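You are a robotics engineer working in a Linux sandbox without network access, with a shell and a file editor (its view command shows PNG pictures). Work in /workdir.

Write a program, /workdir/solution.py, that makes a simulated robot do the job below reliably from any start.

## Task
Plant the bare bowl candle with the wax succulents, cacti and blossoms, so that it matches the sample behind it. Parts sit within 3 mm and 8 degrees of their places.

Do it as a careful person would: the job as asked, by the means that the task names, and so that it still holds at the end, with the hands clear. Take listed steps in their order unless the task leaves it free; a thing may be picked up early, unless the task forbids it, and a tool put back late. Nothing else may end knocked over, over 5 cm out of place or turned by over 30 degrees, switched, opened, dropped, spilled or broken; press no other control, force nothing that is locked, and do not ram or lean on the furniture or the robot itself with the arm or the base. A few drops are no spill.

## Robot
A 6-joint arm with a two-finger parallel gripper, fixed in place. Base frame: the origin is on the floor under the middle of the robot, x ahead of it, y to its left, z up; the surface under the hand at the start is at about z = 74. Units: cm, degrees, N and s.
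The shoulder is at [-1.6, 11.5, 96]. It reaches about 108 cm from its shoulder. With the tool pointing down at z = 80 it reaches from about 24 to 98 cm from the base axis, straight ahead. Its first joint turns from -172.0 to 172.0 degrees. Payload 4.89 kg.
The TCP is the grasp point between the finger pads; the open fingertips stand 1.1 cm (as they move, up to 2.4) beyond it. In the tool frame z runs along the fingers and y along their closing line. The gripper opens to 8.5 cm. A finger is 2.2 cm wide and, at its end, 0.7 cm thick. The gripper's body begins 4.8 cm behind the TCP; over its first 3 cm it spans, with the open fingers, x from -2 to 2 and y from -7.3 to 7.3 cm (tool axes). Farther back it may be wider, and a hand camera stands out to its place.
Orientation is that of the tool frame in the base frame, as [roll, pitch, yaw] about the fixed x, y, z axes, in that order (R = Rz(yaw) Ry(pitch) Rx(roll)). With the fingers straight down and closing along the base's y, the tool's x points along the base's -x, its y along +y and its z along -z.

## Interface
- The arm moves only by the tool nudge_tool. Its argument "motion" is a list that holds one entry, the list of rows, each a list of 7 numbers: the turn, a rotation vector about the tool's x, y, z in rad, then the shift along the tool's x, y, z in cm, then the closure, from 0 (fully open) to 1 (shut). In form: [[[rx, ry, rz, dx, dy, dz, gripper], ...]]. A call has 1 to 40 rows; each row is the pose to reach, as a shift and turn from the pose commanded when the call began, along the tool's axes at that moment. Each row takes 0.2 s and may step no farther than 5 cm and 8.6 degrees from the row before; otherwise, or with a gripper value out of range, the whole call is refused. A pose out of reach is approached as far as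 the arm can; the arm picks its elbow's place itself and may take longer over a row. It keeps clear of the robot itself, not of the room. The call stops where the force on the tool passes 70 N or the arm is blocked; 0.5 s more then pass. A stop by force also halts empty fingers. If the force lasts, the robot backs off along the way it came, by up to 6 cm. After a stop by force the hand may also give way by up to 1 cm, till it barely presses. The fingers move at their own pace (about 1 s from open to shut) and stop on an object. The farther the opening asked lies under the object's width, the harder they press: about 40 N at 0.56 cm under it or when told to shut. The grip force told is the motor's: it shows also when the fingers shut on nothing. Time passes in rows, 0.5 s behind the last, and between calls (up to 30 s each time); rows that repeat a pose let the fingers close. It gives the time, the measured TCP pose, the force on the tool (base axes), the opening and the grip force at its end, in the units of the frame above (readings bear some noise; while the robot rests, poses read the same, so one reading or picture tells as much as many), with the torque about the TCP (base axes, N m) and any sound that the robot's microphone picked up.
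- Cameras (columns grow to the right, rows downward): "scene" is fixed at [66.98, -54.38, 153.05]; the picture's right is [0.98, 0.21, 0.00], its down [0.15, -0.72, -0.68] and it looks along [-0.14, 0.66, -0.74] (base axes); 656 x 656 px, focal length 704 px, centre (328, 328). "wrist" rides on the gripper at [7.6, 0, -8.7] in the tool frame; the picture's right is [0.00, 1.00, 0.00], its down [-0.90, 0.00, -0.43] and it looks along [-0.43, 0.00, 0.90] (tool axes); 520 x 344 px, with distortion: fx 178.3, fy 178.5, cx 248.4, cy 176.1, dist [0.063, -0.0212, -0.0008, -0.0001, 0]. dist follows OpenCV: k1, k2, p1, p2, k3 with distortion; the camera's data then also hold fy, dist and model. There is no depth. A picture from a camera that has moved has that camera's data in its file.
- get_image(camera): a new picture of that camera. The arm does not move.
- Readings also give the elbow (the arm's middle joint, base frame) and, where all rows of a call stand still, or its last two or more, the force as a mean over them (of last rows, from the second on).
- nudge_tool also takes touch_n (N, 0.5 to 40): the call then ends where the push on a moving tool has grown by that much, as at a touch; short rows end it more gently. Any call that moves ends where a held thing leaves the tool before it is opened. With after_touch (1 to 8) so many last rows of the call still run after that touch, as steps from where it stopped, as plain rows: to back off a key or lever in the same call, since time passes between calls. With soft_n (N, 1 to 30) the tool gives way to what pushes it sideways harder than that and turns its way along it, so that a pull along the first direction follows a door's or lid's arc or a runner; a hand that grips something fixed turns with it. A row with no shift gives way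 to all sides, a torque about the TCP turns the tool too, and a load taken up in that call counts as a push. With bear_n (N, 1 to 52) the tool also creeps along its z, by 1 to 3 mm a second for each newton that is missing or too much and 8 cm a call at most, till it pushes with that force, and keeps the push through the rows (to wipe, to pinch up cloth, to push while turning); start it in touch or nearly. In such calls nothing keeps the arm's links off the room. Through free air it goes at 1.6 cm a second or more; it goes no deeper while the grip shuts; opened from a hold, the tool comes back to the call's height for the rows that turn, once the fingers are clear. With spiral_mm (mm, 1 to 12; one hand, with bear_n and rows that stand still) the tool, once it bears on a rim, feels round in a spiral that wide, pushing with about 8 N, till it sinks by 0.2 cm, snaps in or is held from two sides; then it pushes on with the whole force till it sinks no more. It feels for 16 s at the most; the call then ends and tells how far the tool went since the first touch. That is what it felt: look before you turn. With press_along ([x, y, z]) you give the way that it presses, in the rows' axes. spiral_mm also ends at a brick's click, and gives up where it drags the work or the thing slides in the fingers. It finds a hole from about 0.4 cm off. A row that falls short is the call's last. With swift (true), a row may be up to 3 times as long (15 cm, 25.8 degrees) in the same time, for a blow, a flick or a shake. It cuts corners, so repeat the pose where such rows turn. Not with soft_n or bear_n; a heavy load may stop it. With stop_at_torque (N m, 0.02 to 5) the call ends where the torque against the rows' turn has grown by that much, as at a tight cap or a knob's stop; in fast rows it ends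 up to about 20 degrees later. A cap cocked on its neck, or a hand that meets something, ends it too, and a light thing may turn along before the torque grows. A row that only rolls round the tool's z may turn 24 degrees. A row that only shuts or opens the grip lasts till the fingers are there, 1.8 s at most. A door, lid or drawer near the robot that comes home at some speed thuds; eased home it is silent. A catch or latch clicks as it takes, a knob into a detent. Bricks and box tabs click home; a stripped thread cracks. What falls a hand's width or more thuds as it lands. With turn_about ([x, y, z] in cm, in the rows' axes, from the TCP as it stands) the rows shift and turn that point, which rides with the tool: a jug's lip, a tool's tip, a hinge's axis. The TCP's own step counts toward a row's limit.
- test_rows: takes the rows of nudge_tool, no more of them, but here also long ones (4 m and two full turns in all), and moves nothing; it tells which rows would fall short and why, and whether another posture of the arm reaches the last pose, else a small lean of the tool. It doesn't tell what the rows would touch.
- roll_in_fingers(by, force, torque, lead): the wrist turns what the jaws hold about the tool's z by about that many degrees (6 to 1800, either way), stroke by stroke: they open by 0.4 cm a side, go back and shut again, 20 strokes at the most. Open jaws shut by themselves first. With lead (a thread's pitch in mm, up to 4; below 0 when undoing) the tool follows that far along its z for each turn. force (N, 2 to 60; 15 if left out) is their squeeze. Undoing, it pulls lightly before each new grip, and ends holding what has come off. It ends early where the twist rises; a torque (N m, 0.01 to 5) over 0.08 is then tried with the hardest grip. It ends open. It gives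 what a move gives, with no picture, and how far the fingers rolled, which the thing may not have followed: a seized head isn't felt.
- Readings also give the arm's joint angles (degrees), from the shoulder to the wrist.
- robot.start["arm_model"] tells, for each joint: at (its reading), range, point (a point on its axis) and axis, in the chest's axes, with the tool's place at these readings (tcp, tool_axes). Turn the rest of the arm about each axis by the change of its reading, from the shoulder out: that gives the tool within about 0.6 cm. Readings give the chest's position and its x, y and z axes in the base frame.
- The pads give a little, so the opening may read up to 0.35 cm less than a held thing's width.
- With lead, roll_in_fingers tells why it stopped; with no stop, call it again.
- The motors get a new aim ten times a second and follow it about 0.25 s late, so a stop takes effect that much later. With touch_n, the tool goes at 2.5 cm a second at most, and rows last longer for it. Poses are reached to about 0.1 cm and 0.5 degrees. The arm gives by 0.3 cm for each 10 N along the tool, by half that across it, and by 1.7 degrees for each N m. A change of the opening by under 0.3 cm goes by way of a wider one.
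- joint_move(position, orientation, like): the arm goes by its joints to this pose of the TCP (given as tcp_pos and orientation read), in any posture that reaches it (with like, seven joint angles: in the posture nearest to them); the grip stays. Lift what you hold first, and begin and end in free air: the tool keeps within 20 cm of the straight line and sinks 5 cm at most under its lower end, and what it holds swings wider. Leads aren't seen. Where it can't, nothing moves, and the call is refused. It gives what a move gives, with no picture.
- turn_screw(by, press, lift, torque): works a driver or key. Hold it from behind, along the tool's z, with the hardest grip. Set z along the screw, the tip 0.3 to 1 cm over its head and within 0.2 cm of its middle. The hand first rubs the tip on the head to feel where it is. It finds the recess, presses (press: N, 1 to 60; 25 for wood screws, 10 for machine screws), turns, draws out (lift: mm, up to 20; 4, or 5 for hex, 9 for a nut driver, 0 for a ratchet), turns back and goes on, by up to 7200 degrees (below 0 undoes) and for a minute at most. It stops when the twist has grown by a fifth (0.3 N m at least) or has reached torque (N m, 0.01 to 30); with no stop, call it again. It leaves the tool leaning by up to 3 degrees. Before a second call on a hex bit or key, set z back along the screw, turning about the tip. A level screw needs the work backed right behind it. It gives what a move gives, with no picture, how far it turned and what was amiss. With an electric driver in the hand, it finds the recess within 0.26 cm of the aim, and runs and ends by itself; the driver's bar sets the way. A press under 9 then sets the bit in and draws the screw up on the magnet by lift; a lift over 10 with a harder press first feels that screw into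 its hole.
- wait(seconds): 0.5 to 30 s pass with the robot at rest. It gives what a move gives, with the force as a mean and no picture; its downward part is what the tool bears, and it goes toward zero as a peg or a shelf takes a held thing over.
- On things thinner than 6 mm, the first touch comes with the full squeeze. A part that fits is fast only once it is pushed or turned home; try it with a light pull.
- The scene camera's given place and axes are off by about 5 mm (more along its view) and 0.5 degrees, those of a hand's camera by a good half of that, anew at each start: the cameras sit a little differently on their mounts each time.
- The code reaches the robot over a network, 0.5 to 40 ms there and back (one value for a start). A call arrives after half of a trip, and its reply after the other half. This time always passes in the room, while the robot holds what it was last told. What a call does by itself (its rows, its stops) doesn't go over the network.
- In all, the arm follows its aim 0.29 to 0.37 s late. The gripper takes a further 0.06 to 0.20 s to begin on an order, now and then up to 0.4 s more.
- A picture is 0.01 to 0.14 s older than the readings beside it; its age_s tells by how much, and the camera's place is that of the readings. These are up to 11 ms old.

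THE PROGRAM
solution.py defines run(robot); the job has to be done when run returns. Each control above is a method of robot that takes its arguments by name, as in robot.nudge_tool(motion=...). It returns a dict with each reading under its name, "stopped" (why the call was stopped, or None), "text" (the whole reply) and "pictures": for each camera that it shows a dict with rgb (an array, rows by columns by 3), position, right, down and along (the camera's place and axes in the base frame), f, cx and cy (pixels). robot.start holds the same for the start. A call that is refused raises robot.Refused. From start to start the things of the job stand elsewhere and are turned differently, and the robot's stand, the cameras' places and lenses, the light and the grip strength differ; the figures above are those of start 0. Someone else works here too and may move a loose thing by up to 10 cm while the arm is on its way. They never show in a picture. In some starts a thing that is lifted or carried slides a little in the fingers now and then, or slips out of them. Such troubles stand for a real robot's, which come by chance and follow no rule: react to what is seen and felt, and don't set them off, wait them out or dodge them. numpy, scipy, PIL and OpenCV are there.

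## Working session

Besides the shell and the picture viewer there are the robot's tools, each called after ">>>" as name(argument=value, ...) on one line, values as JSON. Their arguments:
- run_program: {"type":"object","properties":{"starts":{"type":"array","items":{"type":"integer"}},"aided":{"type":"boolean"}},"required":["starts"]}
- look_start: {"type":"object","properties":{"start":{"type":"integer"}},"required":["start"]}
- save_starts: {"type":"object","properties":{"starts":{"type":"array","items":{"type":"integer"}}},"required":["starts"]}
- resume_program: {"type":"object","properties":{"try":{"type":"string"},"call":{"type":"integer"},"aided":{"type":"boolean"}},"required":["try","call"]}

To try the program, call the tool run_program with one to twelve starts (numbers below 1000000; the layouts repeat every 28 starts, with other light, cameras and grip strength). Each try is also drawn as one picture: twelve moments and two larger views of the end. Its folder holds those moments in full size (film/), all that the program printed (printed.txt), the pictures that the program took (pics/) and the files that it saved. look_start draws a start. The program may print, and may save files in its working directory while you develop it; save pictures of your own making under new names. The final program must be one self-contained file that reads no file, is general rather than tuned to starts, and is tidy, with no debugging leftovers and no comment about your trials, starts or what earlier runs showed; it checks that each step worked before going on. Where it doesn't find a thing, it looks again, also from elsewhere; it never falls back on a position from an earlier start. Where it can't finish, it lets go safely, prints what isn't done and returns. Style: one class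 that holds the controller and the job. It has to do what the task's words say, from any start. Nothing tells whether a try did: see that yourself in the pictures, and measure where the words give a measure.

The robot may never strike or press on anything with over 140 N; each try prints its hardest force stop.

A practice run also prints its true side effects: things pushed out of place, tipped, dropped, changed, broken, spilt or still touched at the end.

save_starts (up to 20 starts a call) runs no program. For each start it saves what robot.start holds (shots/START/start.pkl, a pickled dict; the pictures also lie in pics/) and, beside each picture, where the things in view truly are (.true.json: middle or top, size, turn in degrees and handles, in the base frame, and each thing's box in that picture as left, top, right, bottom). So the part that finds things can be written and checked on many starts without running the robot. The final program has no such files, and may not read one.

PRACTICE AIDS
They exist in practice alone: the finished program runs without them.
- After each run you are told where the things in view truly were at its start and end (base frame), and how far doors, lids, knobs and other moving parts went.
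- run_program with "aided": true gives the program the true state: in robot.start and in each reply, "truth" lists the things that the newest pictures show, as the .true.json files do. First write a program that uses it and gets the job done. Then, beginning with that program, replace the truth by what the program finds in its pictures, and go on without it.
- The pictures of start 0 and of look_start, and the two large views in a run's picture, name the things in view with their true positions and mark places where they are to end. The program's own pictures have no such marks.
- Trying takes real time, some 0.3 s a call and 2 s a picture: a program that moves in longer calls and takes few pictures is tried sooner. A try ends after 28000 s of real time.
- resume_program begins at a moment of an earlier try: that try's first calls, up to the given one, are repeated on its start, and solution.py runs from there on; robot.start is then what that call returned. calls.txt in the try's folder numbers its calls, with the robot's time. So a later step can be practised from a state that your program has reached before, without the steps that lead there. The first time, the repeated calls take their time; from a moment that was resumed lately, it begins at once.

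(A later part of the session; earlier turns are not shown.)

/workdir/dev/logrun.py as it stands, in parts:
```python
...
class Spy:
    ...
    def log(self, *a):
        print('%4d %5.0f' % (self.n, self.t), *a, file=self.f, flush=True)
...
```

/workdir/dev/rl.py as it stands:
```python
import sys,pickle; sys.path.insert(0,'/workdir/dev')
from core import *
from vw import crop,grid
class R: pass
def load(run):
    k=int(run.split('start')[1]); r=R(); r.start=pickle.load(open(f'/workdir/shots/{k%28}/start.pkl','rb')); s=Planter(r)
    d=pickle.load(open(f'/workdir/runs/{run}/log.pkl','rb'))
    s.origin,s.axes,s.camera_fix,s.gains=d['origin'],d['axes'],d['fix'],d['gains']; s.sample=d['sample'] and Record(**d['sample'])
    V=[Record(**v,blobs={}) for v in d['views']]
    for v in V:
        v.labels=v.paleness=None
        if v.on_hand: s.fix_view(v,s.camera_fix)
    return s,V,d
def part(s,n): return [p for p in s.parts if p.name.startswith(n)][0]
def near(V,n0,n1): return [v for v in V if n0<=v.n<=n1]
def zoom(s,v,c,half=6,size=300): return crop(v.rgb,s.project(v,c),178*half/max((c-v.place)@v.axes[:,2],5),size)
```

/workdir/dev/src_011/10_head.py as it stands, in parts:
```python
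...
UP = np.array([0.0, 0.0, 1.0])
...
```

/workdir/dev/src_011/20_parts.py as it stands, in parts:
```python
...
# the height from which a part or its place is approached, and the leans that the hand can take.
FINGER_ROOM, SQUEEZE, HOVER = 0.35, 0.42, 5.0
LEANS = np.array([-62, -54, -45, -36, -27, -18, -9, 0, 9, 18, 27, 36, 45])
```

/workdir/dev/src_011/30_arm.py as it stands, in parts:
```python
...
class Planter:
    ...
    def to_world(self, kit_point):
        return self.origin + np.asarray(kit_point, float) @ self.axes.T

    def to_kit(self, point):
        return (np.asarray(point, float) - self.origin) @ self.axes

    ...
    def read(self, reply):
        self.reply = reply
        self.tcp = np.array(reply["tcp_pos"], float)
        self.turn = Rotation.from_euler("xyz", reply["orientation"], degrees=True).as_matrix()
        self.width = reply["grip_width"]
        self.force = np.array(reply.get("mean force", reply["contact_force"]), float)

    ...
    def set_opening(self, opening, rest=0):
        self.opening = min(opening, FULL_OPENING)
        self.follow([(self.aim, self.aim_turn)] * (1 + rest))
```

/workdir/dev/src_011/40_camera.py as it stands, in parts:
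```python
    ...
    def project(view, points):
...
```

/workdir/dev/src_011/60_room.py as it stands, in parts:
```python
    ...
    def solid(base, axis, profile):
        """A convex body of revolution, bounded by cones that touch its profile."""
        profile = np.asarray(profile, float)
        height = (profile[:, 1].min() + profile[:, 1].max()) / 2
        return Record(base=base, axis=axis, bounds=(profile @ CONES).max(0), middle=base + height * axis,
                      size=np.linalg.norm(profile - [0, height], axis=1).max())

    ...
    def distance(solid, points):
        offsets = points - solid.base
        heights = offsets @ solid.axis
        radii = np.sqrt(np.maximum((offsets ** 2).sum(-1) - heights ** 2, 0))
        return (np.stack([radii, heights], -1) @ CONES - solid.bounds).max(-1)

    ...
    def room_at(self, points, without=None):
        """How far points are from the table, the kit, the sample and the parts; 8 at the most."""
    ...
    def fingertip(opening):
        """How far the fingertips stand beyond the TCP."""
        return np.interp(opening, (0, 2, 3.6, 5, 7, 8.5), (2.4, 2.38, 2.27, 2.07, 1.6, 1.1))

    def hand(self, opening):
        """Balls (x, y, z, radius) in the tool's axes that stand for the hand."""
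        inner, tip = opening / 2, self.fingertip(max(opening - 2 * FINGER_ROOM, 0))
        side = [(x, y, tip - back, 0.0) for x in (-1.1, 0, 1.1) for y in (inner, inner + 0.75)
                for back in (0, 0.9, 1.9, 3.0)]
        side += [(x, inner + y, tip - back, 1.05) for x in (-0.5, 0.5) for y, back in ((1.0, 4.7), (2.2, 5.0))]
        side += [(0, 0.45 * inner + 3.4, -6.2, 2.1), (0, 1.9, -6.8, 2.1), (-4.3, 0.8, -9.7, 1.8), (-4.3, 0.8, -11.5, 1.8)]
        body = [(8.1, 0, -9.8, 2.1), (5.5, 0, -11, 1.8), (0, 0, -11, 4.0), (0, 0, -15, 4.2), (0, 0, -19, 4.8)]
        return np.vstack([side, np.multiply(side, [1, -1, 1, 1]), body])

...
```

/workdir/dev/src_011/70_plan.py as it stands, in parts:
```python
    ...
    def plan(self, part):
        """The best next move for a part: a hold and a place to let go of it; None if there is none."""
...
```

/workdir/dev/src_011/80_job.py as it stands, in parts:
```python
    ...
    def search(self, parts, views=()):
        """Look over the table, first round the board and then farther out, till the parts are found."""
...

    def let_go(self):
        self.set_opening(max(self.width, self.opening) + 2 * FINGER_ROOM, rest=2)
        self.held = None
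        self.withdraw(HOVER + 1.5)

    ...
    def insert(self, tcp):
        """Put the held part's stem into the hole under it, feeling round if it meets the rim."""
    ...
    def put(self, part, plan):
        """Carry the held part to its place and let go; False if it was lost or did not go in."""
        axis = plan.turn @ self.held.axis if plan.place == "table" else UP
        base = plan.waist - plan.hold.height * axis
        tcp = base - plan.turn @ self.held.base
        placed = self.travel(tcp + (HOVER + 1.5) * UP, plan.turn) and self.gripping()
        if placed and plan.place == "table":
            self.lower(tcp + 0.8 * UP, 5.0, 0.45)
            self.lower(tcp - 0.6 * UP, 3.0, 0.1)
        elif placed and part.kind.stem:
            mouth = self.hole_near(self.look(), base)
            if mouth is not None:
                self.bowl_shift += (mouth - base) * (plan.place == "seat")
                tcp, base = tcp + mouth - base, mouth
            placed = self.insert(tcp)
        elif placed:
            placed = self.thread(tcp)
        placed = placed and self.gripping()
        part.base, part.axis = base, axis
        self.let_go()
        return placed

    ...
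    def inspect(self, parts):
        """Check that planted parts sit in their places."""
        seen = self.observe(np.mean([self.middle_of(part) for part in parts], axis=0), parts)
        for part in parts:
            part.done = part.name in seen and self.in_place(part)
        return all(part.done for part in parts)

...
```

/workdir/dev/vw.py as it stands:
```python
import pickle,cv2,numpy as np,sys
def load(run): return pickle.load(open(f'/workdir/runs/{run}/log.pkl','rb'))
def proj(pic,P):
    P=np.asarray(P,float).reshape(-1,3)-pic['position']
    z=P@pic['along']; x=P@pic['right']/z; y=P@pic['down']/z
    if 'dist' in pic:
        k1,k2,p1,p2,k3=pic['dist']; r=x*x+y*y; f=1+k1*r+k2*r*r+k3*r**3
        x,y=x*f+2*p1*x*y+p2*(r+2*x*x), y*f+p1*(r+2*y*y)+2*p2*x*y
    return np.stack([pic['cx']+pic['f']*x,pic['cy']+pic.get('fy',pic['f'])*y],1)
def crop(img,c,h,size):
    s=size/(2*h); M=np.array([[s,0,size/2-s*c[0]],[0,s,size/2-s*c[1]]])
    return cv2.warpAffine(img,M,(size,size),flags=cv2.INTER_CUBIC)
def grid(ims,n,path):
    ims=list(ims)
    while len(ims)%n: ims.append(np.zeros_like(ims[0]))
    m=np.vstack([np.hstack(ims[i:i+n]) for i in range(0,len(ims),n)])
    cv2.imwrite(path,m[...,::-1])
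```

```bash
cd /workdir && sed -n 1,22p runs/011_start0/log.txt | cut -c1-170; echo; awk '$1>=125 && $1<=200' runs/011_start20/log.txt | cut -c1-170; echo; awk '$1>=255 && $1<=345' runs/011_start26/log.txt | cut -c1-170
```

```text
  14    22 SEARCH all
  36    51 seen red succulent [4.27, 20.57, -2.08] tilt 177 err [0.02, -0.06, -0.17] true tilt 180
  39    59     touch at 0.97 (6.0, 0.45) xy [0.02, 0.05] 
  42    63   PICK FAILED lean 45.0 gap 0.26 skew 1 
  48    73 seen red succulent [4.27, 20.56, -2.07] tilt 177 err [0.02, -0.06, -0.16] true tilt 180
  51    81     touch at 0.89 (6.0, 0.45) xy [0.0, -0.04] 
  54    86   PICK FAILED lean 45.0 gap 0.27 skew 1 
  60    96 seen red succulent [4.28, 20.57, -2.09] tilt 177 err [0.04, -0.06, -0.18] true tilt 180
  63   104     touch at 0.73 (6.0, 0.45) xy [0.11, 0.07] 
  66   109   PICK FAILED lean 45.0 gap 0.25 skew 1 
  72   119 seen red succulent [4.28, 20.55, -2.07] tilt 177 err [0.03, -0.07, -0.16] true tilt 180
  75   127     touch at 0.85 (6.0, 0.45) xy [0.06, 0.02] 
  78   132   PICK FAILED lean 45.0 gap 0.27 skew 1 
  84   142 seen red succulent [4.24, 20.57, -2.06] tilt 177 err [0.01, -0.06, -0.15] true tilt 180
  91   155   pick lean 45.0 gap 0.41 skew 3 w 3.56 inhand [-0.15, -0.01, -0.06] tilt 180
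  94   166     touch at 0.66 (3.0, 0.1) xy [0.05, 0.0] w 3.56 inhand [-0.17, -0.0, -0.1] tilt 74
  97   170   put table lean -61 gap 0.18 tilt 73 err [0.25, -0.88, 0.44] true tilt 50
 103   178 seen red succulent [-20.28, 21.68, -4.43] tilt 51 err [-0.03, 0.0, -0.15] true tilt 50
 110   191   pick lean 0.0 gap 0.46 skew 0 w 3.46 inhand [-0.01, -0.03, -0.12] tilt 50
 112   195   hole None w 3.46 inhand [-0.11, 0.01, -0.18] tilt 1
 117   206   put holder lean -51 gap 0.46 tilt 0 err [-0.15, -0.1, 0.01] true tilt 0
 123   213 seen red succulent [-7.41, 26.0, -2.7] tilt 0 err [-0.06, -0.1, 0.01] true tilt 0

 125   216   hole [0.03, -0.04, 0.0] w 3.58 inhand [-0.03, -0.05, -0.09] tilt 0
 127   221     touch at 1.10 (4.0,) xy [-0.01, 0.07] w 3.58 inhand [-0.03, 0.02, -0.01] tilt 0
 131   227   put seat lean -0 gap 0.35 tilt 0 err [-0.01, 0.01, -0.01] true tilt 0
 138   234 seen green succulent [3.47, -11.42, -1.98] tilt 165 err [-0.1, -0.04, -0.12] true tilt 166
 140   238   misfit 0.92
 145   247   pick lean 0.0 gap 0.39 skew 0 w 3.45 inhand [-0.05, 0.02, -0.1] tilt 174
 148   257     touch at 0.59 (3.0, 0.1) xy [0.0, -0.03] w 3.50 inhand [-0.03, -0.06, -0.15] tilt 147
 151   261   put table lean -28 gap 0.39 tilt 137 err [0.06, 1.13, -0.01] true tilt 138
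 157   270 seen green succulent [-20.19, -12.62, -2.8] tilt 135 err [-0.1, 0.46, 0.2] true tilt 138
 159   275   misfit 1.86
 159   275   PICK FAILED lean 18.0 gap 0.53 skew 0 
 165   283 seen green succulent [-20.1, -14.74, -3.43] tilt 140 err [0.04, 0.41, -0.46] true tilt 138
 167   288   misfit 2.87
 173   299   PICK FAILED lean -45.0 gap 0.16 skew 0 
 179   308 seen green succulent [-20.04, -16.68, -3.12] tilt 138 err [-0.07, 0.09, -0.14] true tilt 137
 186   322   pick lean -62.0 gap 0.38 skew 0 w 3.49 inhand [0.22, 0.05, -0.04] tilt 137
 189   334     touch at 0.60 (3.0, 0.1) xy [0.01, 0.1] w 3.49 inhand [0.16, 0.0, -0.0] tilt 59
 192   339   put table lean 16 gap 0.38 tilt 60 err [-0.02, -0.56, 0.24] true tilt 50
 198   347 seen green succulent [-19.98, -18.68, -4.27] tilt 49 err [-0.01, 0.01, -0.02] true tilt 50

 256   420     touch at 0.58 (3.0, 0.1) xy [0.09, 0.04] w 3.54 inhand [-0.03, -0.01, 0.05] tilt 90
 259   425   put table lean 0 gap 0.73 tilt 90 err [-0.1, -0.06, 0.07] true tilt 90
 265   432 seen pink ball cactus [-19.99, 28.76, -3.43] tilt 89 err [-0.09, -0.0, 0.02] true tilt 90
 272   445    stopped: stopped in row 3: the held thing left the tool; the commanded pose is now the measured one
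 275   449   PICK FAILED lean -45.0 gap 0.55 skew 0 
 281   457 seen pink ball cactus [-18.62, 25.48, -4.1] tilt 43 err [-0.05, -0.2, 0.15] true tilt 43
 283   461   misfit 1.36
 283   461   PICK FAILED lean 18.0 gap 0.67 skew 0 
 289   468 seen pink ball cactus [-18.3, 24.41, -3.0] tilt 103 err [-0.09, 0.47, -0.47] true tilt 43
 291   473   misfit 2.24
 296   482   pick lean -62.0 gap 0.43 skew 0 w 3.61 inhand [0.87, 0.07, 2.1] tilt 112
 298   487   hole [0.14, -0.04, 0.0] w 3.61 inhand [0.94, 0.15, 2.13] tilt 143
 300   492     touch at 2.03 (4.0,) xy [0.04, -0.03] w 3.57 inhand [0.87, 0.11, 2.09] tilt 142
 301   493     touch at 1.88 (8.0,) xy [-0.03, 0.04] w 3.56 inhand [0.72, 0.15, 2.02] tilt 141
 302   501    text: the tool went since the first touch: [-0.01, 0.07, -0.74] | stopped in row 3: it sank and bears again, or is held from two sides; 
 305   506   PUT FAILED holder lean 41 gap 0.43 tilt 0 err [-0.74, -0.18, 0.22] true tilt 144
 311   513 seen pink ball cactus [-7.58, 17.07, 0.38] tilt 149 err [-0.04, 0.03, -0.04] true tilt 144
 318   525   pick lean -27.0 gap 1.25 skew 0 w 3.65 inhand [-0.04, -0.04, -0.09] tilt 144
 321   536     touch at 0.49 (3.0, 0.1) xy [0.05, 0.02] w 3.65 inhand [-0.11, -0.03, -0.1] tilt 85
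 324   540   put table lean 32 gap 0.33 tilt 90 err [0.71, -0.96, 0.27] true tilt 112
 330   547 seen pink ball cactus [-21.17, 19.81, -2.96] tilt 111 err [-0.07, -0.02, 0.01] true tilt 112
 337   560   pick lean -9.0 gap 0.52 skew 0 w 3.56 inhand [-0.03, -0.01, -0.0] tilt 112
 340   568     touch at 0.52 (3.0, 0.1) xy [-0.06, -0.02] w 3.56 inhand [0.02, -0.04, -0.02] tilt 90
 343   572   put table lean 12 gap 0.52 tilt 90 err [0.01, 0.04, 0.07] true tilt 90
```

```bash
cd /workdir && python3 - <<'E'
import pickle,numpy as np,glob
for f in sorted(glob.glob('runs/011_*/log.pkl')):
    d=pickle.load(open(f,'rb')); t=d['truth']; b=np.array(t['bare bowl candle']['centre'])
    print(f[5:16],[ (k.split()[0][:3]+k.split()[1][:1],v['tilt'],round(float(np.hypot(*(np.array(v['centre'])-b)[:2])),2)) for k,v in t.items() if 'bowl' not in k])
print(t['red succulent'])
E
grep -h "inhand" runs/011_*/log.txt | grep -E "hole|pick" | python3 -c "
import sys,re,numpy as np
L=[l for l in sys.stdin]
for l in L:
    m=re.search(r'inhand (\[.*?\])',l); v=np.array(eval(m.group(1)))
    if np.abs(v).max()>0.3: print(l.strip()[:150])
print(len(L))"
```

```text
011_start0/ [('gres', 0, 6.59), ('purs', 0, 6.5), ('teas', 0, 6.59), ('pinb', 0, 6.59), ('yels', 0, 6.59), ('orab', 0, 6.59), ('reds', 0, 6.59), ('blus', 0, 6.59), ('grec', 0, 0.1), ('pinb', 0, 0.1), ('whib', 0, 6.63)]
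011_start12 [('gres', 0, 6.59), ('purs', 0, 6.59), ('teas', 0, 6.63), ('pinb', 0, 6.59), ('yels', 0, 6.63), ('orab', 0, 6.59), ('reds', 0, 6.59), ('blus', 0, 6.59), ('grec', 0, 0.0), ('pinb', 0, 0.1), ('whib', 0, 6.63)]
011_start14 [('gres', 0, 6.59), ('purs', 0, 6.59), ('teas', 0, 6.59), ('pinb', 0, 6.72), ('yels', 0, 6.59), ('orab', 0, 6.63), ('reds', 0, 6.59), ('blus', 0, 6.5), ('grec', 0, 0.1), ('pinb', 0, 0.1), ('whib', 0, 6.72)]
011_start16 [('gres', 0, 6.5), ('purs', 0, 6.59), ('teas', 0, 6.59), ('pinb', 0, 6.63), ('yels', 0, 6.69), ('orab', 0, 6.59), ('reds', 0, 6.56), ('blus', 0, 6.59), ('grec', 0, 0.0), ('pinb', 0, 0.14), ('whib', 0, 6.67)]
011_start20 [('gres', 0, 6.59), ('purs', 0, 6.5), ('teas', 0, 6.59), ('pinb', 0, 6.63), ('yels', 0, 6.59), ('orab', 0, 6.69), ('reds', 0, 6.59), ('blus', 0, 6.63), ('grec', 0, 0.0), ('pinb', 0, 0.14), ('whib', 0, 6.63)]
011_start23 [('gres', 0, 6.69), ('purs', 0, 6.63), ('teas', 0, 6.63), ('pinb', 0, 6.59), ('yels', 0, 6.59), ('orab', 0, 6.63), ('reds', 0, 6.59), ('blus', 0, 6.63), ('grec', 0, 0.0), ('pinb', 0, 0.1), ('whib', 0, 6.69)]
011_start26 [('gres', 0, 6.59), ('purs', 0, 6.59), ('teas', 0, 6.59), ('pinb', 0, 6.63), ('yels', 0, 6.69), ('orab', 0, 6.63), ('reds', 0, 6.59), ('blus', 0, 6.59), ('grec', 0, 0.1), ('pinb', 0, 0.1), ('whib', 0, 6.67)]
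011_start3/ [('gres', 0, 6.56), ('purs', 0, 6.63), ('teas', 0, 6.65), ('pinb', 0, 6.72), ('yels', 0, 6.69), ('orab', 0, 6.59), ('reds', 0, 6.59), ('blus', 0, 6.54), ('grec', 0, 0.1), ('pinb', 0, 0.2), ('whib', 0, 6.69)]
{'name': 'red wax succulent', 'centre': [56.6, 35.5, 79.8], 'size': [3.6, 3.6, 3.6], 'yaw': 136.0, 'tilt': 0, 'foot_top_z': [78.0, 81.6]}
296   482   pick lean -62.0 gap 0.43 skew 0 w 3.61 inhand [0.87, 0.07, 2.1] tilt 112
298   487   hole [0.14, -0.04, 0.0] w 3.61 inhand [0.94, 0.15, 2.13] tilt 143
222
```

```bash
cd /workdir && cat > dev/tr.py <<'E'
import sys,pickle,numpy as np
run,n0,n1=sys.argv[1],int(sys.argv[2]),int(sys.argv[3]); name=sys.argv[4] if len(sys.argv)>4 else None
d=pickle.load(open(f'/workdir/runs/{run}/log.pkl','rb'))
for t in d['trace']:
    if n0<=t['n']<=n1:
        tr=[v for k,v in t['truth'].items() if name and k.startswith(name)]
        print(t['n'],round(t['t'],1),np.round((np.array(t['tcp'])-d['origin'])@d['axes'],2),np.round(t['ori']),'w',t['w'],'g',t['g'],'f',np.round(np.array(t['f'])@d['axes'],1),(t['stopped'] or '')[:40],t['kw'],tr and (np.round((np.array(tr[0]['centre'])-d['origin'])@d['axes'],1),tr[0]['tilt']))
E
python3 dev/tr.py 011_start0 36 42 red; python3 dev/tr.py 011_start0 86 90 red;  python3 dev/tr.py 011_start26 266 282 "pink ball"
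python3 - <<'E'
import sys; sys.path.insert(0,'dev')
from rl import *
s,V,d=load('011_start0')
c=s.to_world([4.27,20.57,-3])
ims=[zoom(s,v,c,9,400) for v in near(V,30,40)]
s2,V2,d2=load('011_start26')
c=s2.to_world([-19,26,-3.5])
ims+=[zoom(s2,v,c,6,400) for v in near(V2,266,291)]
print(len(ims))
import inspect; print(inspect.getsource(grid))
E
```

```text
37 56.2 [ 4.91 19.39  3.4 ] [180.  45. -60.] w 4.31 g 0.0 f [-0.6  0.   0.1]  {} (array([ 4.2, 20.6, -2.5]), 180)
39 58.7 [ 4.98 19.39  0.31] [180.  45. -60.] w 4.31 g 0.1 f [ 0.3 -0.3  0.9] stopped in row 9: the force on the tool  {'touch_n': 6.0} (array([ 4.2, 20.6, -2.5]), 180)
40 60.1 [ 5.01 19.41  0.34] [180.  45. -60.] w 5.0 g 0.0 f [1.3 1.6 0.8]  {} (array([ 4.2, 20.6, -2.5]), 180)
41 61.6 [ 4.97 19.37  2.32] [180.  45. -60.] w 5.0 g 0.0 f [-0.6 -0.7 -0.2]  {} (array([ 4.2, 20.6, -2.5]), 180)
42 63.1 [ 4.87 19.32  6.73] [180.  45. -60.] w 5.0 g 0.0 f [-0.4  0.   0.2]  {} (array([ 4.2, 20.6, -2.5]), 180)
87 148.8 [ 3.69 19.93 -0.56] [ 180.   45. -139.] w 4.32 g 0.1 f [0.4 1.  0.1]  {'touch_n': 6.0} (array([ 4.2, 20.6, -2.5]), 180)
88 150.5 [ 3.67 19.92 -1.54] [ 180.   45. -139.] w 4.32 g 0.1 f [ 0.1  0.7 -0.3]  {'touch_n': 5.0} (array([ 4.2, 20.6, -2.5]), 180)
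89 152.2 [ 3.67 19.92 -1.53] [ 180.   45. -139.] w 3.56 g 19.0 f [-0.6 -0.3  0.1]  {} (array([ 4.3, 20.5, -2.5]), 180)
90 153.6 [ 3.65 19.92  0.43] [ 180.   45. -139.] w 3.56 g 18.9 f [ 0.2 -0.  -0.4]  {} (array([ 4.3, 20.5, -0.5]), 180)
266 435.8 [-20.05  30.62   2.65] [-180.  -45.  -90.] w 4.4 g 0.1 f [-0.5  0.1  0.6]  {} (array([-19.9,  30.6,  -3.4]), 90)
268 438.4 [-20.18  30.57  -1.33] [-180.  -45.  -90.] w 4.4 g 0.2 f [-0.9  0.2 -0.4]  {'touch_n': 6.0} (array([-19.9,  30.6,  -3.4]), 90)
269 440.1 [-20.09  30.5   -2.23] [-180.  -45.  -90.] w 4.4 g 0.1 f [-0.6 -0.2 -0.1]  {'touch_n': 5.0} (array([-19.9,  30.6,  -3.4]), 90)
270 441.7 [-20.09  30.5   -2.23] [-180.  -45.  -90.] w 3.55 g 7.3 f [0.4 0.4 0. ]  {} (array([-20.1,  30.6,  -3.4]), 90)
271 443.1 [-20.04  30.6   -0.37] [-180.  -45.  -90.] w 3.55 g 6.9 f [ 0.4 -0.   0.3]  {} (array([-20.1,  30.7,  -1.5]), 90)
272 445.1 [-20.05  30.56   2.68] [-180.  -45.  -90.] w 3.29 g 0.2 f [ 1.5 -0.3  0.8] stopped in row 3: the held thing left th {} (array([-17.8,  23.4,  -2.9]), 43)
273 446.6 [-20.05  30.56   2.68] [-180.  -45.  -90.] w 3.97 g 0.1 f [0.1 0.3 0.7]  {} (array([-18.6,  23.4,  -2.9]), 43)
274 448.0 [-20.07  30.55   4.6 ] [-180.  -45.  -90.] w 3.97 g 0.0 f [0.6 0.1 0.6]  {} (array([-18.6,  23.5,  -2.9]), 43)
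275 449.4 [-19.95  30.57   9.16] [180. -45. -90.] w 3.97 g 0.0 f [-0.4  0.1 -0.3]  {} (array([-18.6,  23.7,  -2.9]), 43)
276 452.7 [-21.47  44.93   5.5 ] [ 180.    0. -133.] w 8.49 g 0.0 f [ 0.2 -0.3 -0.1]  {} (array([-18.6,  24. ,  -2.9]), 43)
278 454.7 [-22.31  28.05   5.3 ] [ 180.    0. -133.] w 8.49 g 0.1 f [-0.2 -0.7 -0.5]  {} (array([-18.6,  24.3,  -2.9]), 43)
280 456.8 [-5.42 29.65  5.54] [ 180.    0. -133.] w 8.49 g 0.0 f [-0.5 -0.1  0.2]  {} (array([-18.6,  24.5,  -2.9]), 43)
282 460.7 [-18.67  24.37   3.13] [-180.   18.  -92.] w 4.36 g 0.0 f [-0.3 -0.5 -0.3]  {} (array([-18.6,  24.9,  -2.9]), 43)
14
def grid(ims,n,path):
    ims=list(ims)
    while len(ims)%n: ims.append(np.zeros_like(ims[0]))
    m=np.vstack([np.hstack(ims[i:i+n]) for i in range(0,len(ims),n)])
    cv2.imwrite(path,m[...,::-1])
```

```bash
cd /workdir && python3 - <<'E'
import sys; sys.path.insert(0,'dev')
from rl import *
s,V,d=load('011_start0')
c=s.to_world([4.27,20.57,-3])
ims=[zoom(s,v,c,9,400) for v in near(V,31,40)]
s2,V2,d2=load('011_start26')
c=s2.to_world([-19,26,-3.5])
ims+=[zoom(s2,v,c,6,400) for v in near(V2,277,291)]
grid(ims,4,'/tmp/a.png')
E
```

```text
(no output)
```

View /tmp/a.png

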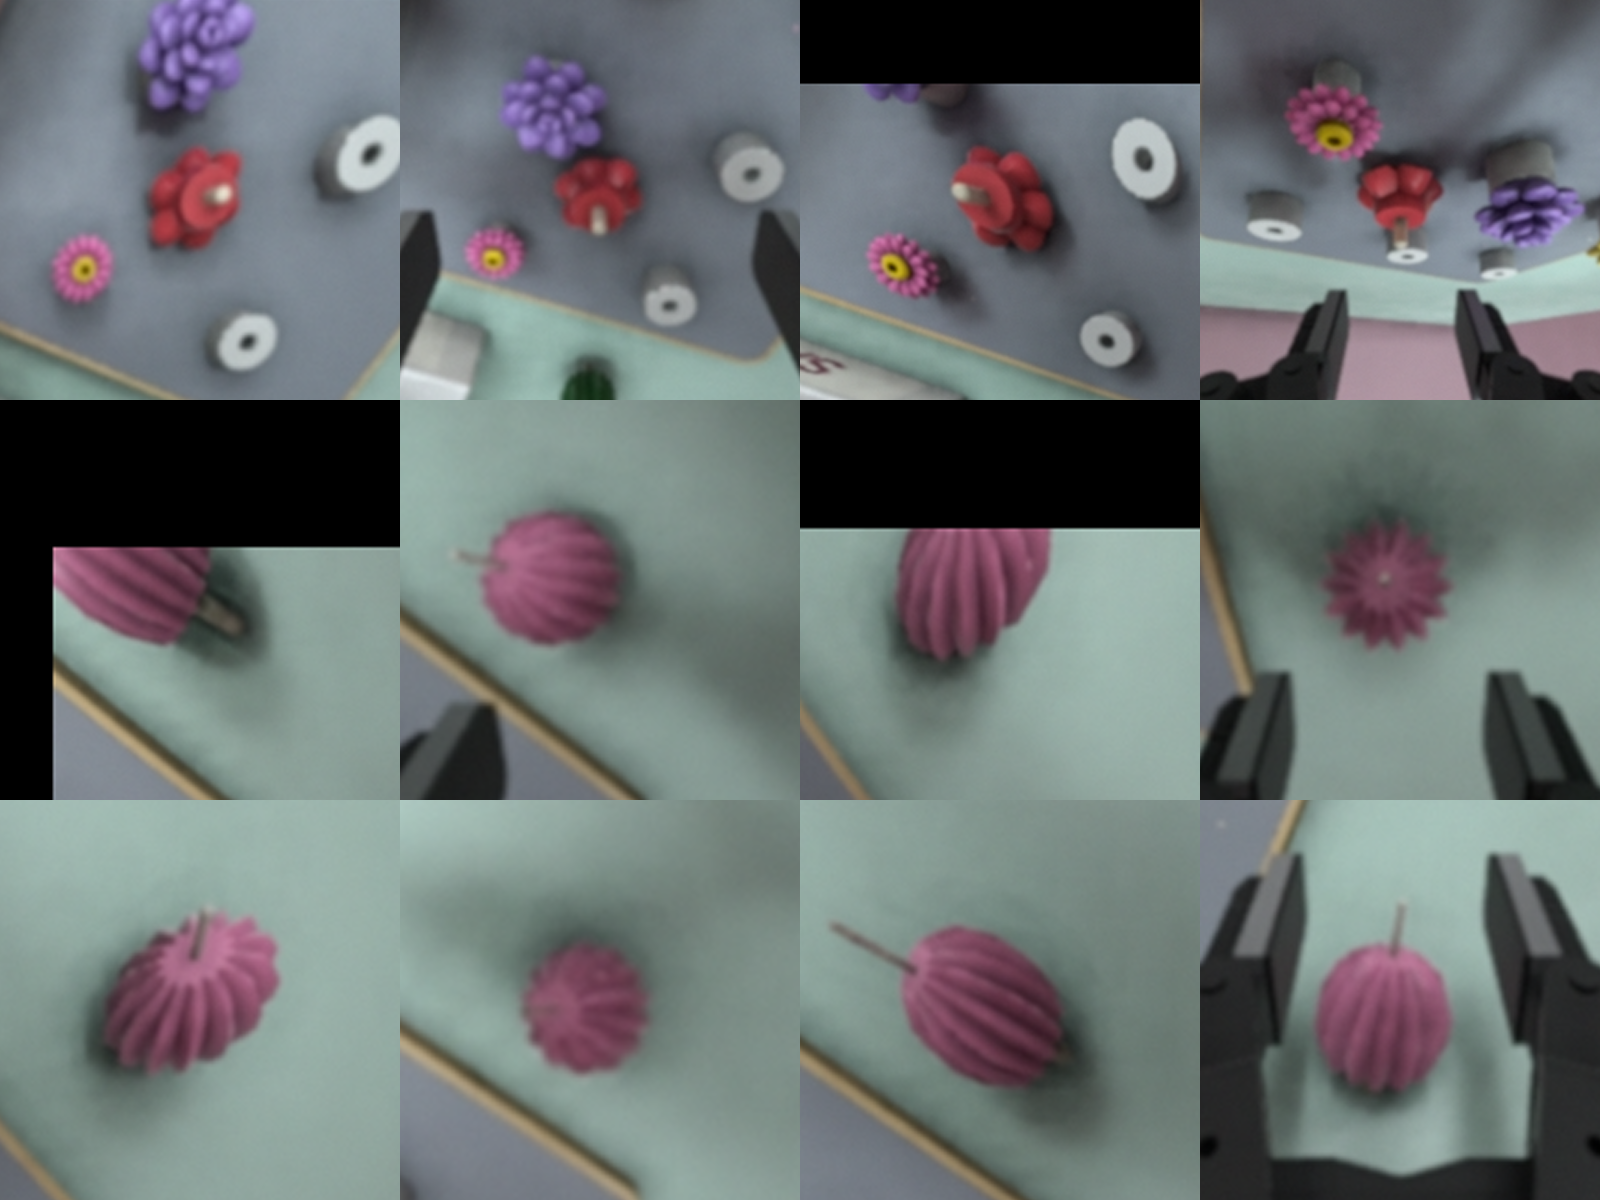

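```bash
cd /workdir && cat > dev/slides.py <<'E'
"""changes of a held part's place in the tool frame, and moves of parts that nothing touched"""
import sys,pickle,glob,numpy as np
from scipy.spatial.transform import Rotation as Ro
for f in sorted(sum([glob.glob(f'/workdir/runs/{a}*/log.pkl') for a in sys.argv[1:]],[])):
    d=pickle.load(open(f,'rb')); T=d['trace']; out=[]; carries=0
    for a,b in zip(T,T[1:]):
        Ra,Rb=[Ro.from_euler('xyz',t['ori'],degrees=True).as_matrix() for t in (a,b)]
        for k,v in b['truth'].items():
            if k not in a['truth']: continue
            u=a['truth'][k]; pa=(np.array(u['centre'])-a['tcp'])@Ra; pb=(np.array(v['centre'])-b['tcp'])@Rb
            held=a['g']>3 and np.linalg.norm(pa-[0,0,1.3])<2.6 and 'bowl' not in k
            if held and (b['g']>3 or 'left the tool' in (b['stopped'] or '')):
                if np.linalg.norm(pb-pa)>0.27: out.append(f"  {b['n']} slide {k} {np.round(pb-pa,2)} tilt {u['tilt']}>{v['tilt']} w {a['w']}>{b['w']} g {a['g']} {list(b['kw'])} {(b['stopped'] or '')[17:45]}")
            elif not held and np.linalg.norm(np.subtract(v['centre'],u['centre']))>1.2 and np.linalg.norm(pa)>4:
                out.append(f"  {b['n']} t{b['t']:.0f} moved {k} {np.round(np.subtract(v['centre'],u['centre']),1)} tilt {u['tilt']}>{v['tilt']} dist {np.linalg.norm(pa):.0f}>{np.linalg.norm(pb):.0f}")
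    print(f.split('/')[-2]); out and print('\n'.join(out[:14]))
E
python3 dev/slides.py 011 009
cat > dev/near.py <<'E'
"""which ball of the hand is nearest to what, at a call"""
import sys; sys.path.insert(0,'/workdir/dev')
from rl import *
s,V,d=load(sys.argv[1]); t=[t for t in d['trace'] if t['n']==int(sys.argv[2])][0]
R_=Rotation.from_euler('xyz',t['ori'],degrees=True).as_matrix(); B=s.hand(t['w']); P=t['tcp']+B[:,:3]@R_.T
g=s.room_at(P)-B[:,3]; i=g.argmin(); print('kit',g[i].round(2),B[i].round(2),s.to_kit(P[i]).round(2))
for p in s.parts:
    u=t['truth'].get(p.name)
    if u and u['tilt'] in(0,180):
        a=UP*(1 if u['tilt']==0 else -1); b=np.array(u['centre'])-a*(u['size'][2]/2-p.kind.stem)
        for prof in (p.kind.profile,[(0.25,-p.kind.stem),(.25,p.kind.top+p.kind.wick)]):
            g=s.distance(s.solid(b,a,prof),P)-B[:,3]; i=g.argmin()
            if g[i]<1.5: print(p.name,g[i].round(2),B[i].round(2),'at r,h',np.hypot(*(P[i]-b)[:2]).round(2),((P[i]-b)@a).round(2))
E
for n in 39 51 63 75; do python3 dev/near.py 011_start0 $n; done
```

```text
009_start0
  56 t92 moved red succulent [ 1.1 -0.5  0. ] tilt 137>137 dist 14>6
009_start26
  89 slide red succulent [ 0.58 -0.06 -0.76] tilt 6>0 w 3.48>3.43 g 7.4 ['bear_n', 'spiral_mm', 'press_along']  it sank and bears again, or
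  135 slide yellow succulent [-0.1   0.01 -0.77] tilt 0>3 w 3.44>3.47 g 6.0 ['bear_n', 'spiral_mm', 'press_along']  it sank and bears again, or
  223 slide purple succulent [-0.38  0.07 -0.59] tilt 1>0 w 3.48>3.44 g 7.2 ['bear_n', 'spiral_mm', 'press_along']  it sank and bears again, or
009_start3
  89 slide red succulent [ 0.04 -0.05 -0.29] tilt 2>0 w 3.47>3.47 g 9.8 ['bear_n', 'spiral_mm', 'press_along']  it sank and bears again, or
  132 slide yellow succulent [-0.14  0.01 -0.32] tilt 4>1 w 3.48>3.48 g 11.2 ['bear_n', 'spiral_mm', 'press_along'] 
  171 t307 moved blue succulent [-0.4  2.4 -0.1] tilt 113>138 dist 4>6
  311 slide blue succulent [ 0.25  0.01 -0.31] tilt 2>0 w 3.48>3.44 g 9.5 ['bear_n', 'spiral_mm', 'press_along'] 
011_start0
011_start12
011_start14
011_start16
011_start20
011_start23
011_start26
  272 slide pink ball cactus [ 2.   -2.27  8.29] tilt 90>43 w 3.55>3.29 g 6.9 []  the held thing left the too
  292 t476 moved pink ball cactus [ 0.  -2.1 -0.5] tilt 43>105 dist 5>3
  302 slide pink ball cactus [-0.44 -0.15 -0.72] tilt 141>143 w 3.56>3.55 g 7.4 ['bear_n', 'spiral_mm', 'press_along']  it sank and bears again, or
  356 slide pink ball cactus [-0.21 -0.03  0.2 ] tilt 90>94 w 3.55>3.55 g 7.6 [] 
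011_start3
  63 slide red succulent [-0.36  0.03 -0.01] tilt 50>5 w 3.49>3.49 g 9.6 [] 
  150 t265 moved blue succulent [-0.1  2.8 -0.1] tilt 114>137 dist 4>6
kit 1.24 [1.1  2.9  2.27 0.  ] [ 2.04 18.65 -2.07]
red succulent 0.59 [1.1  2.15 2.27 0.  ] at r,h 2.21 0.16
purple succulent 0.32 [1.1  2.9  1.37 0.  ] at r,h 2.12 1.33
kit 1.13 [1.1  2.9  2.27 0.  ] [ 2.02 18.55 -2.14]
red succulent 0.54 [ 1.1  -2.15  2.27  0.  ] at r,h 2.21 0.23
kit 1.22 [1.1  2.89 2.27 0.  ] [ 2.17 18.67 -2.33]
red succulent 0.34 [1.1  2.14 2.27 0.  ] at r,h 2.11 0.42
purple succulent 0.44 [1.1  2.89 1.37 0.  ] at r,h 2.24 1.06
kit 1.21 [1.1  2.88 2.27 0.  ] [ 2.13 18.62 -2.19]
red succulent 0.48 [1.1  2.12 2.27 0.  ] at r,h 2.17 0.28
purple succulent 0.38 [1.1  2.88 1.37 0.  ] at r,h 2.18 1.2
```

```bash
cd /workdir && python3 - <<'E'
import sys; sys.path.insert(0,'dev')
from rl import *
s,V,d=load('011_start0')
v=near(V,38,38)[0]; print(v.width)
im=cv2.resize(np.clip((v.rgb/255.)**0.5*255,0,255).astype(np.uint8),None,fx=4,fy=4,interpolation=cv2.INTER_CUBIC)
inner=v.width/2; tip=s.fingertip(v.width)
for back in (0,1,2,3,4,5):
  for dy,c in ((0,(255,0,0)),(0.75,(0,255,0)),(1.5,(0,120,255)),(2.25,(255,255,0))):
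    for sg in (1,-1):
      p=s.project(v,v.tcp+v.turn@np.array([1.1,sg*(inner+dy),tip-back])); cv2.circle(im,tuple(np.round(p*4+1.5).astype(int)),3,c,-1)
cv2.imwrite('/tmp/a.png',im[700:1376,500:1500,::-1])
E
```

```text
4.31
```

View /tmp/a.png

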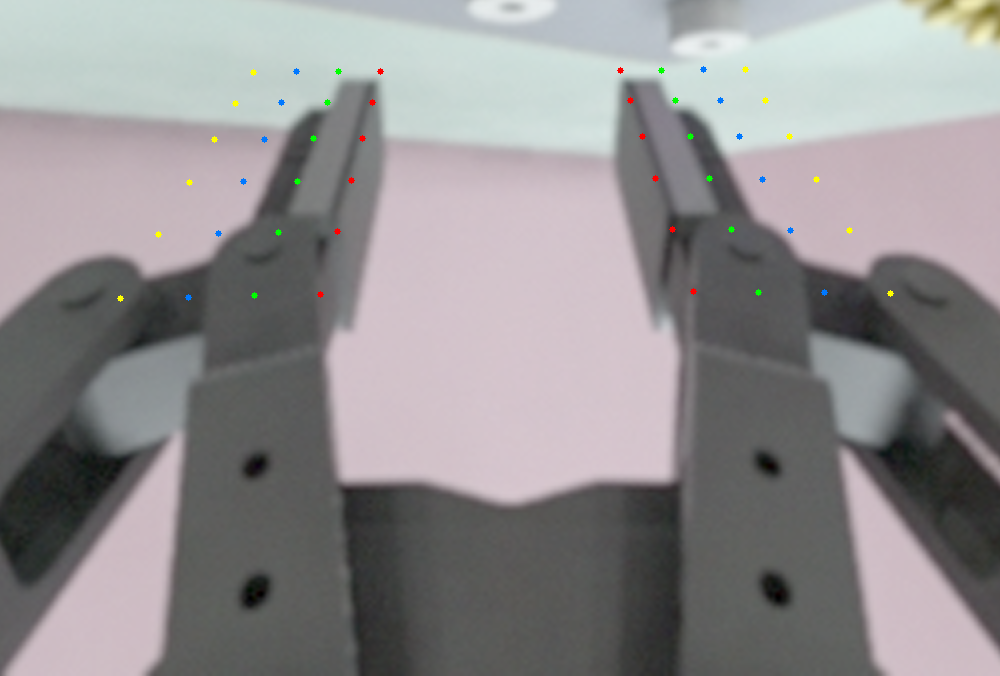

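```bash
cd /workdir && python3 - <<'E'
import re
p='src/60_room.py'; s=open(p).read()
s=s.replace("""        side += [(x, inner + y, tip - back, 1.05)""","""        side += [(x, inner + y, tip - back, 0.0) for x in (-0.7, 0.7) for y, back in ((1.1, 0.8), (1.3, 1.5), (1.4, 2.6))]
        side += [(x, inner + y, tip - back, 1.05)""")
open(p,'w').write(s)
p='src/20_parts.py'; s=open(p).read()
s=s.replace("0.35, 0.42, 5.0","0.35, 0.62, 5.0"); open(p,'w').write(s)
p='src/80_job.py'; s=open(p).read()
s=s.replace("""    def let_go(self):
        self.set_opening(max(self.width, self.opening) + 2 * FINGER_ROOM, rest=2)""","""    def let_go(self, rest=2):
        self.set_opening(max(self.width, self.opening) + 2 * FINGER_ROOM, rest)""")
s=s.replace("""        part.base, part.axis = base, axis
        self.let_go()""","""        part.base, part.axis = base, axis
        self.let_go(14 if plan.place == "table" else 2)""")
open(p,'w').write(s)
E
./build.sh logrun
```

```text
(no output)
```

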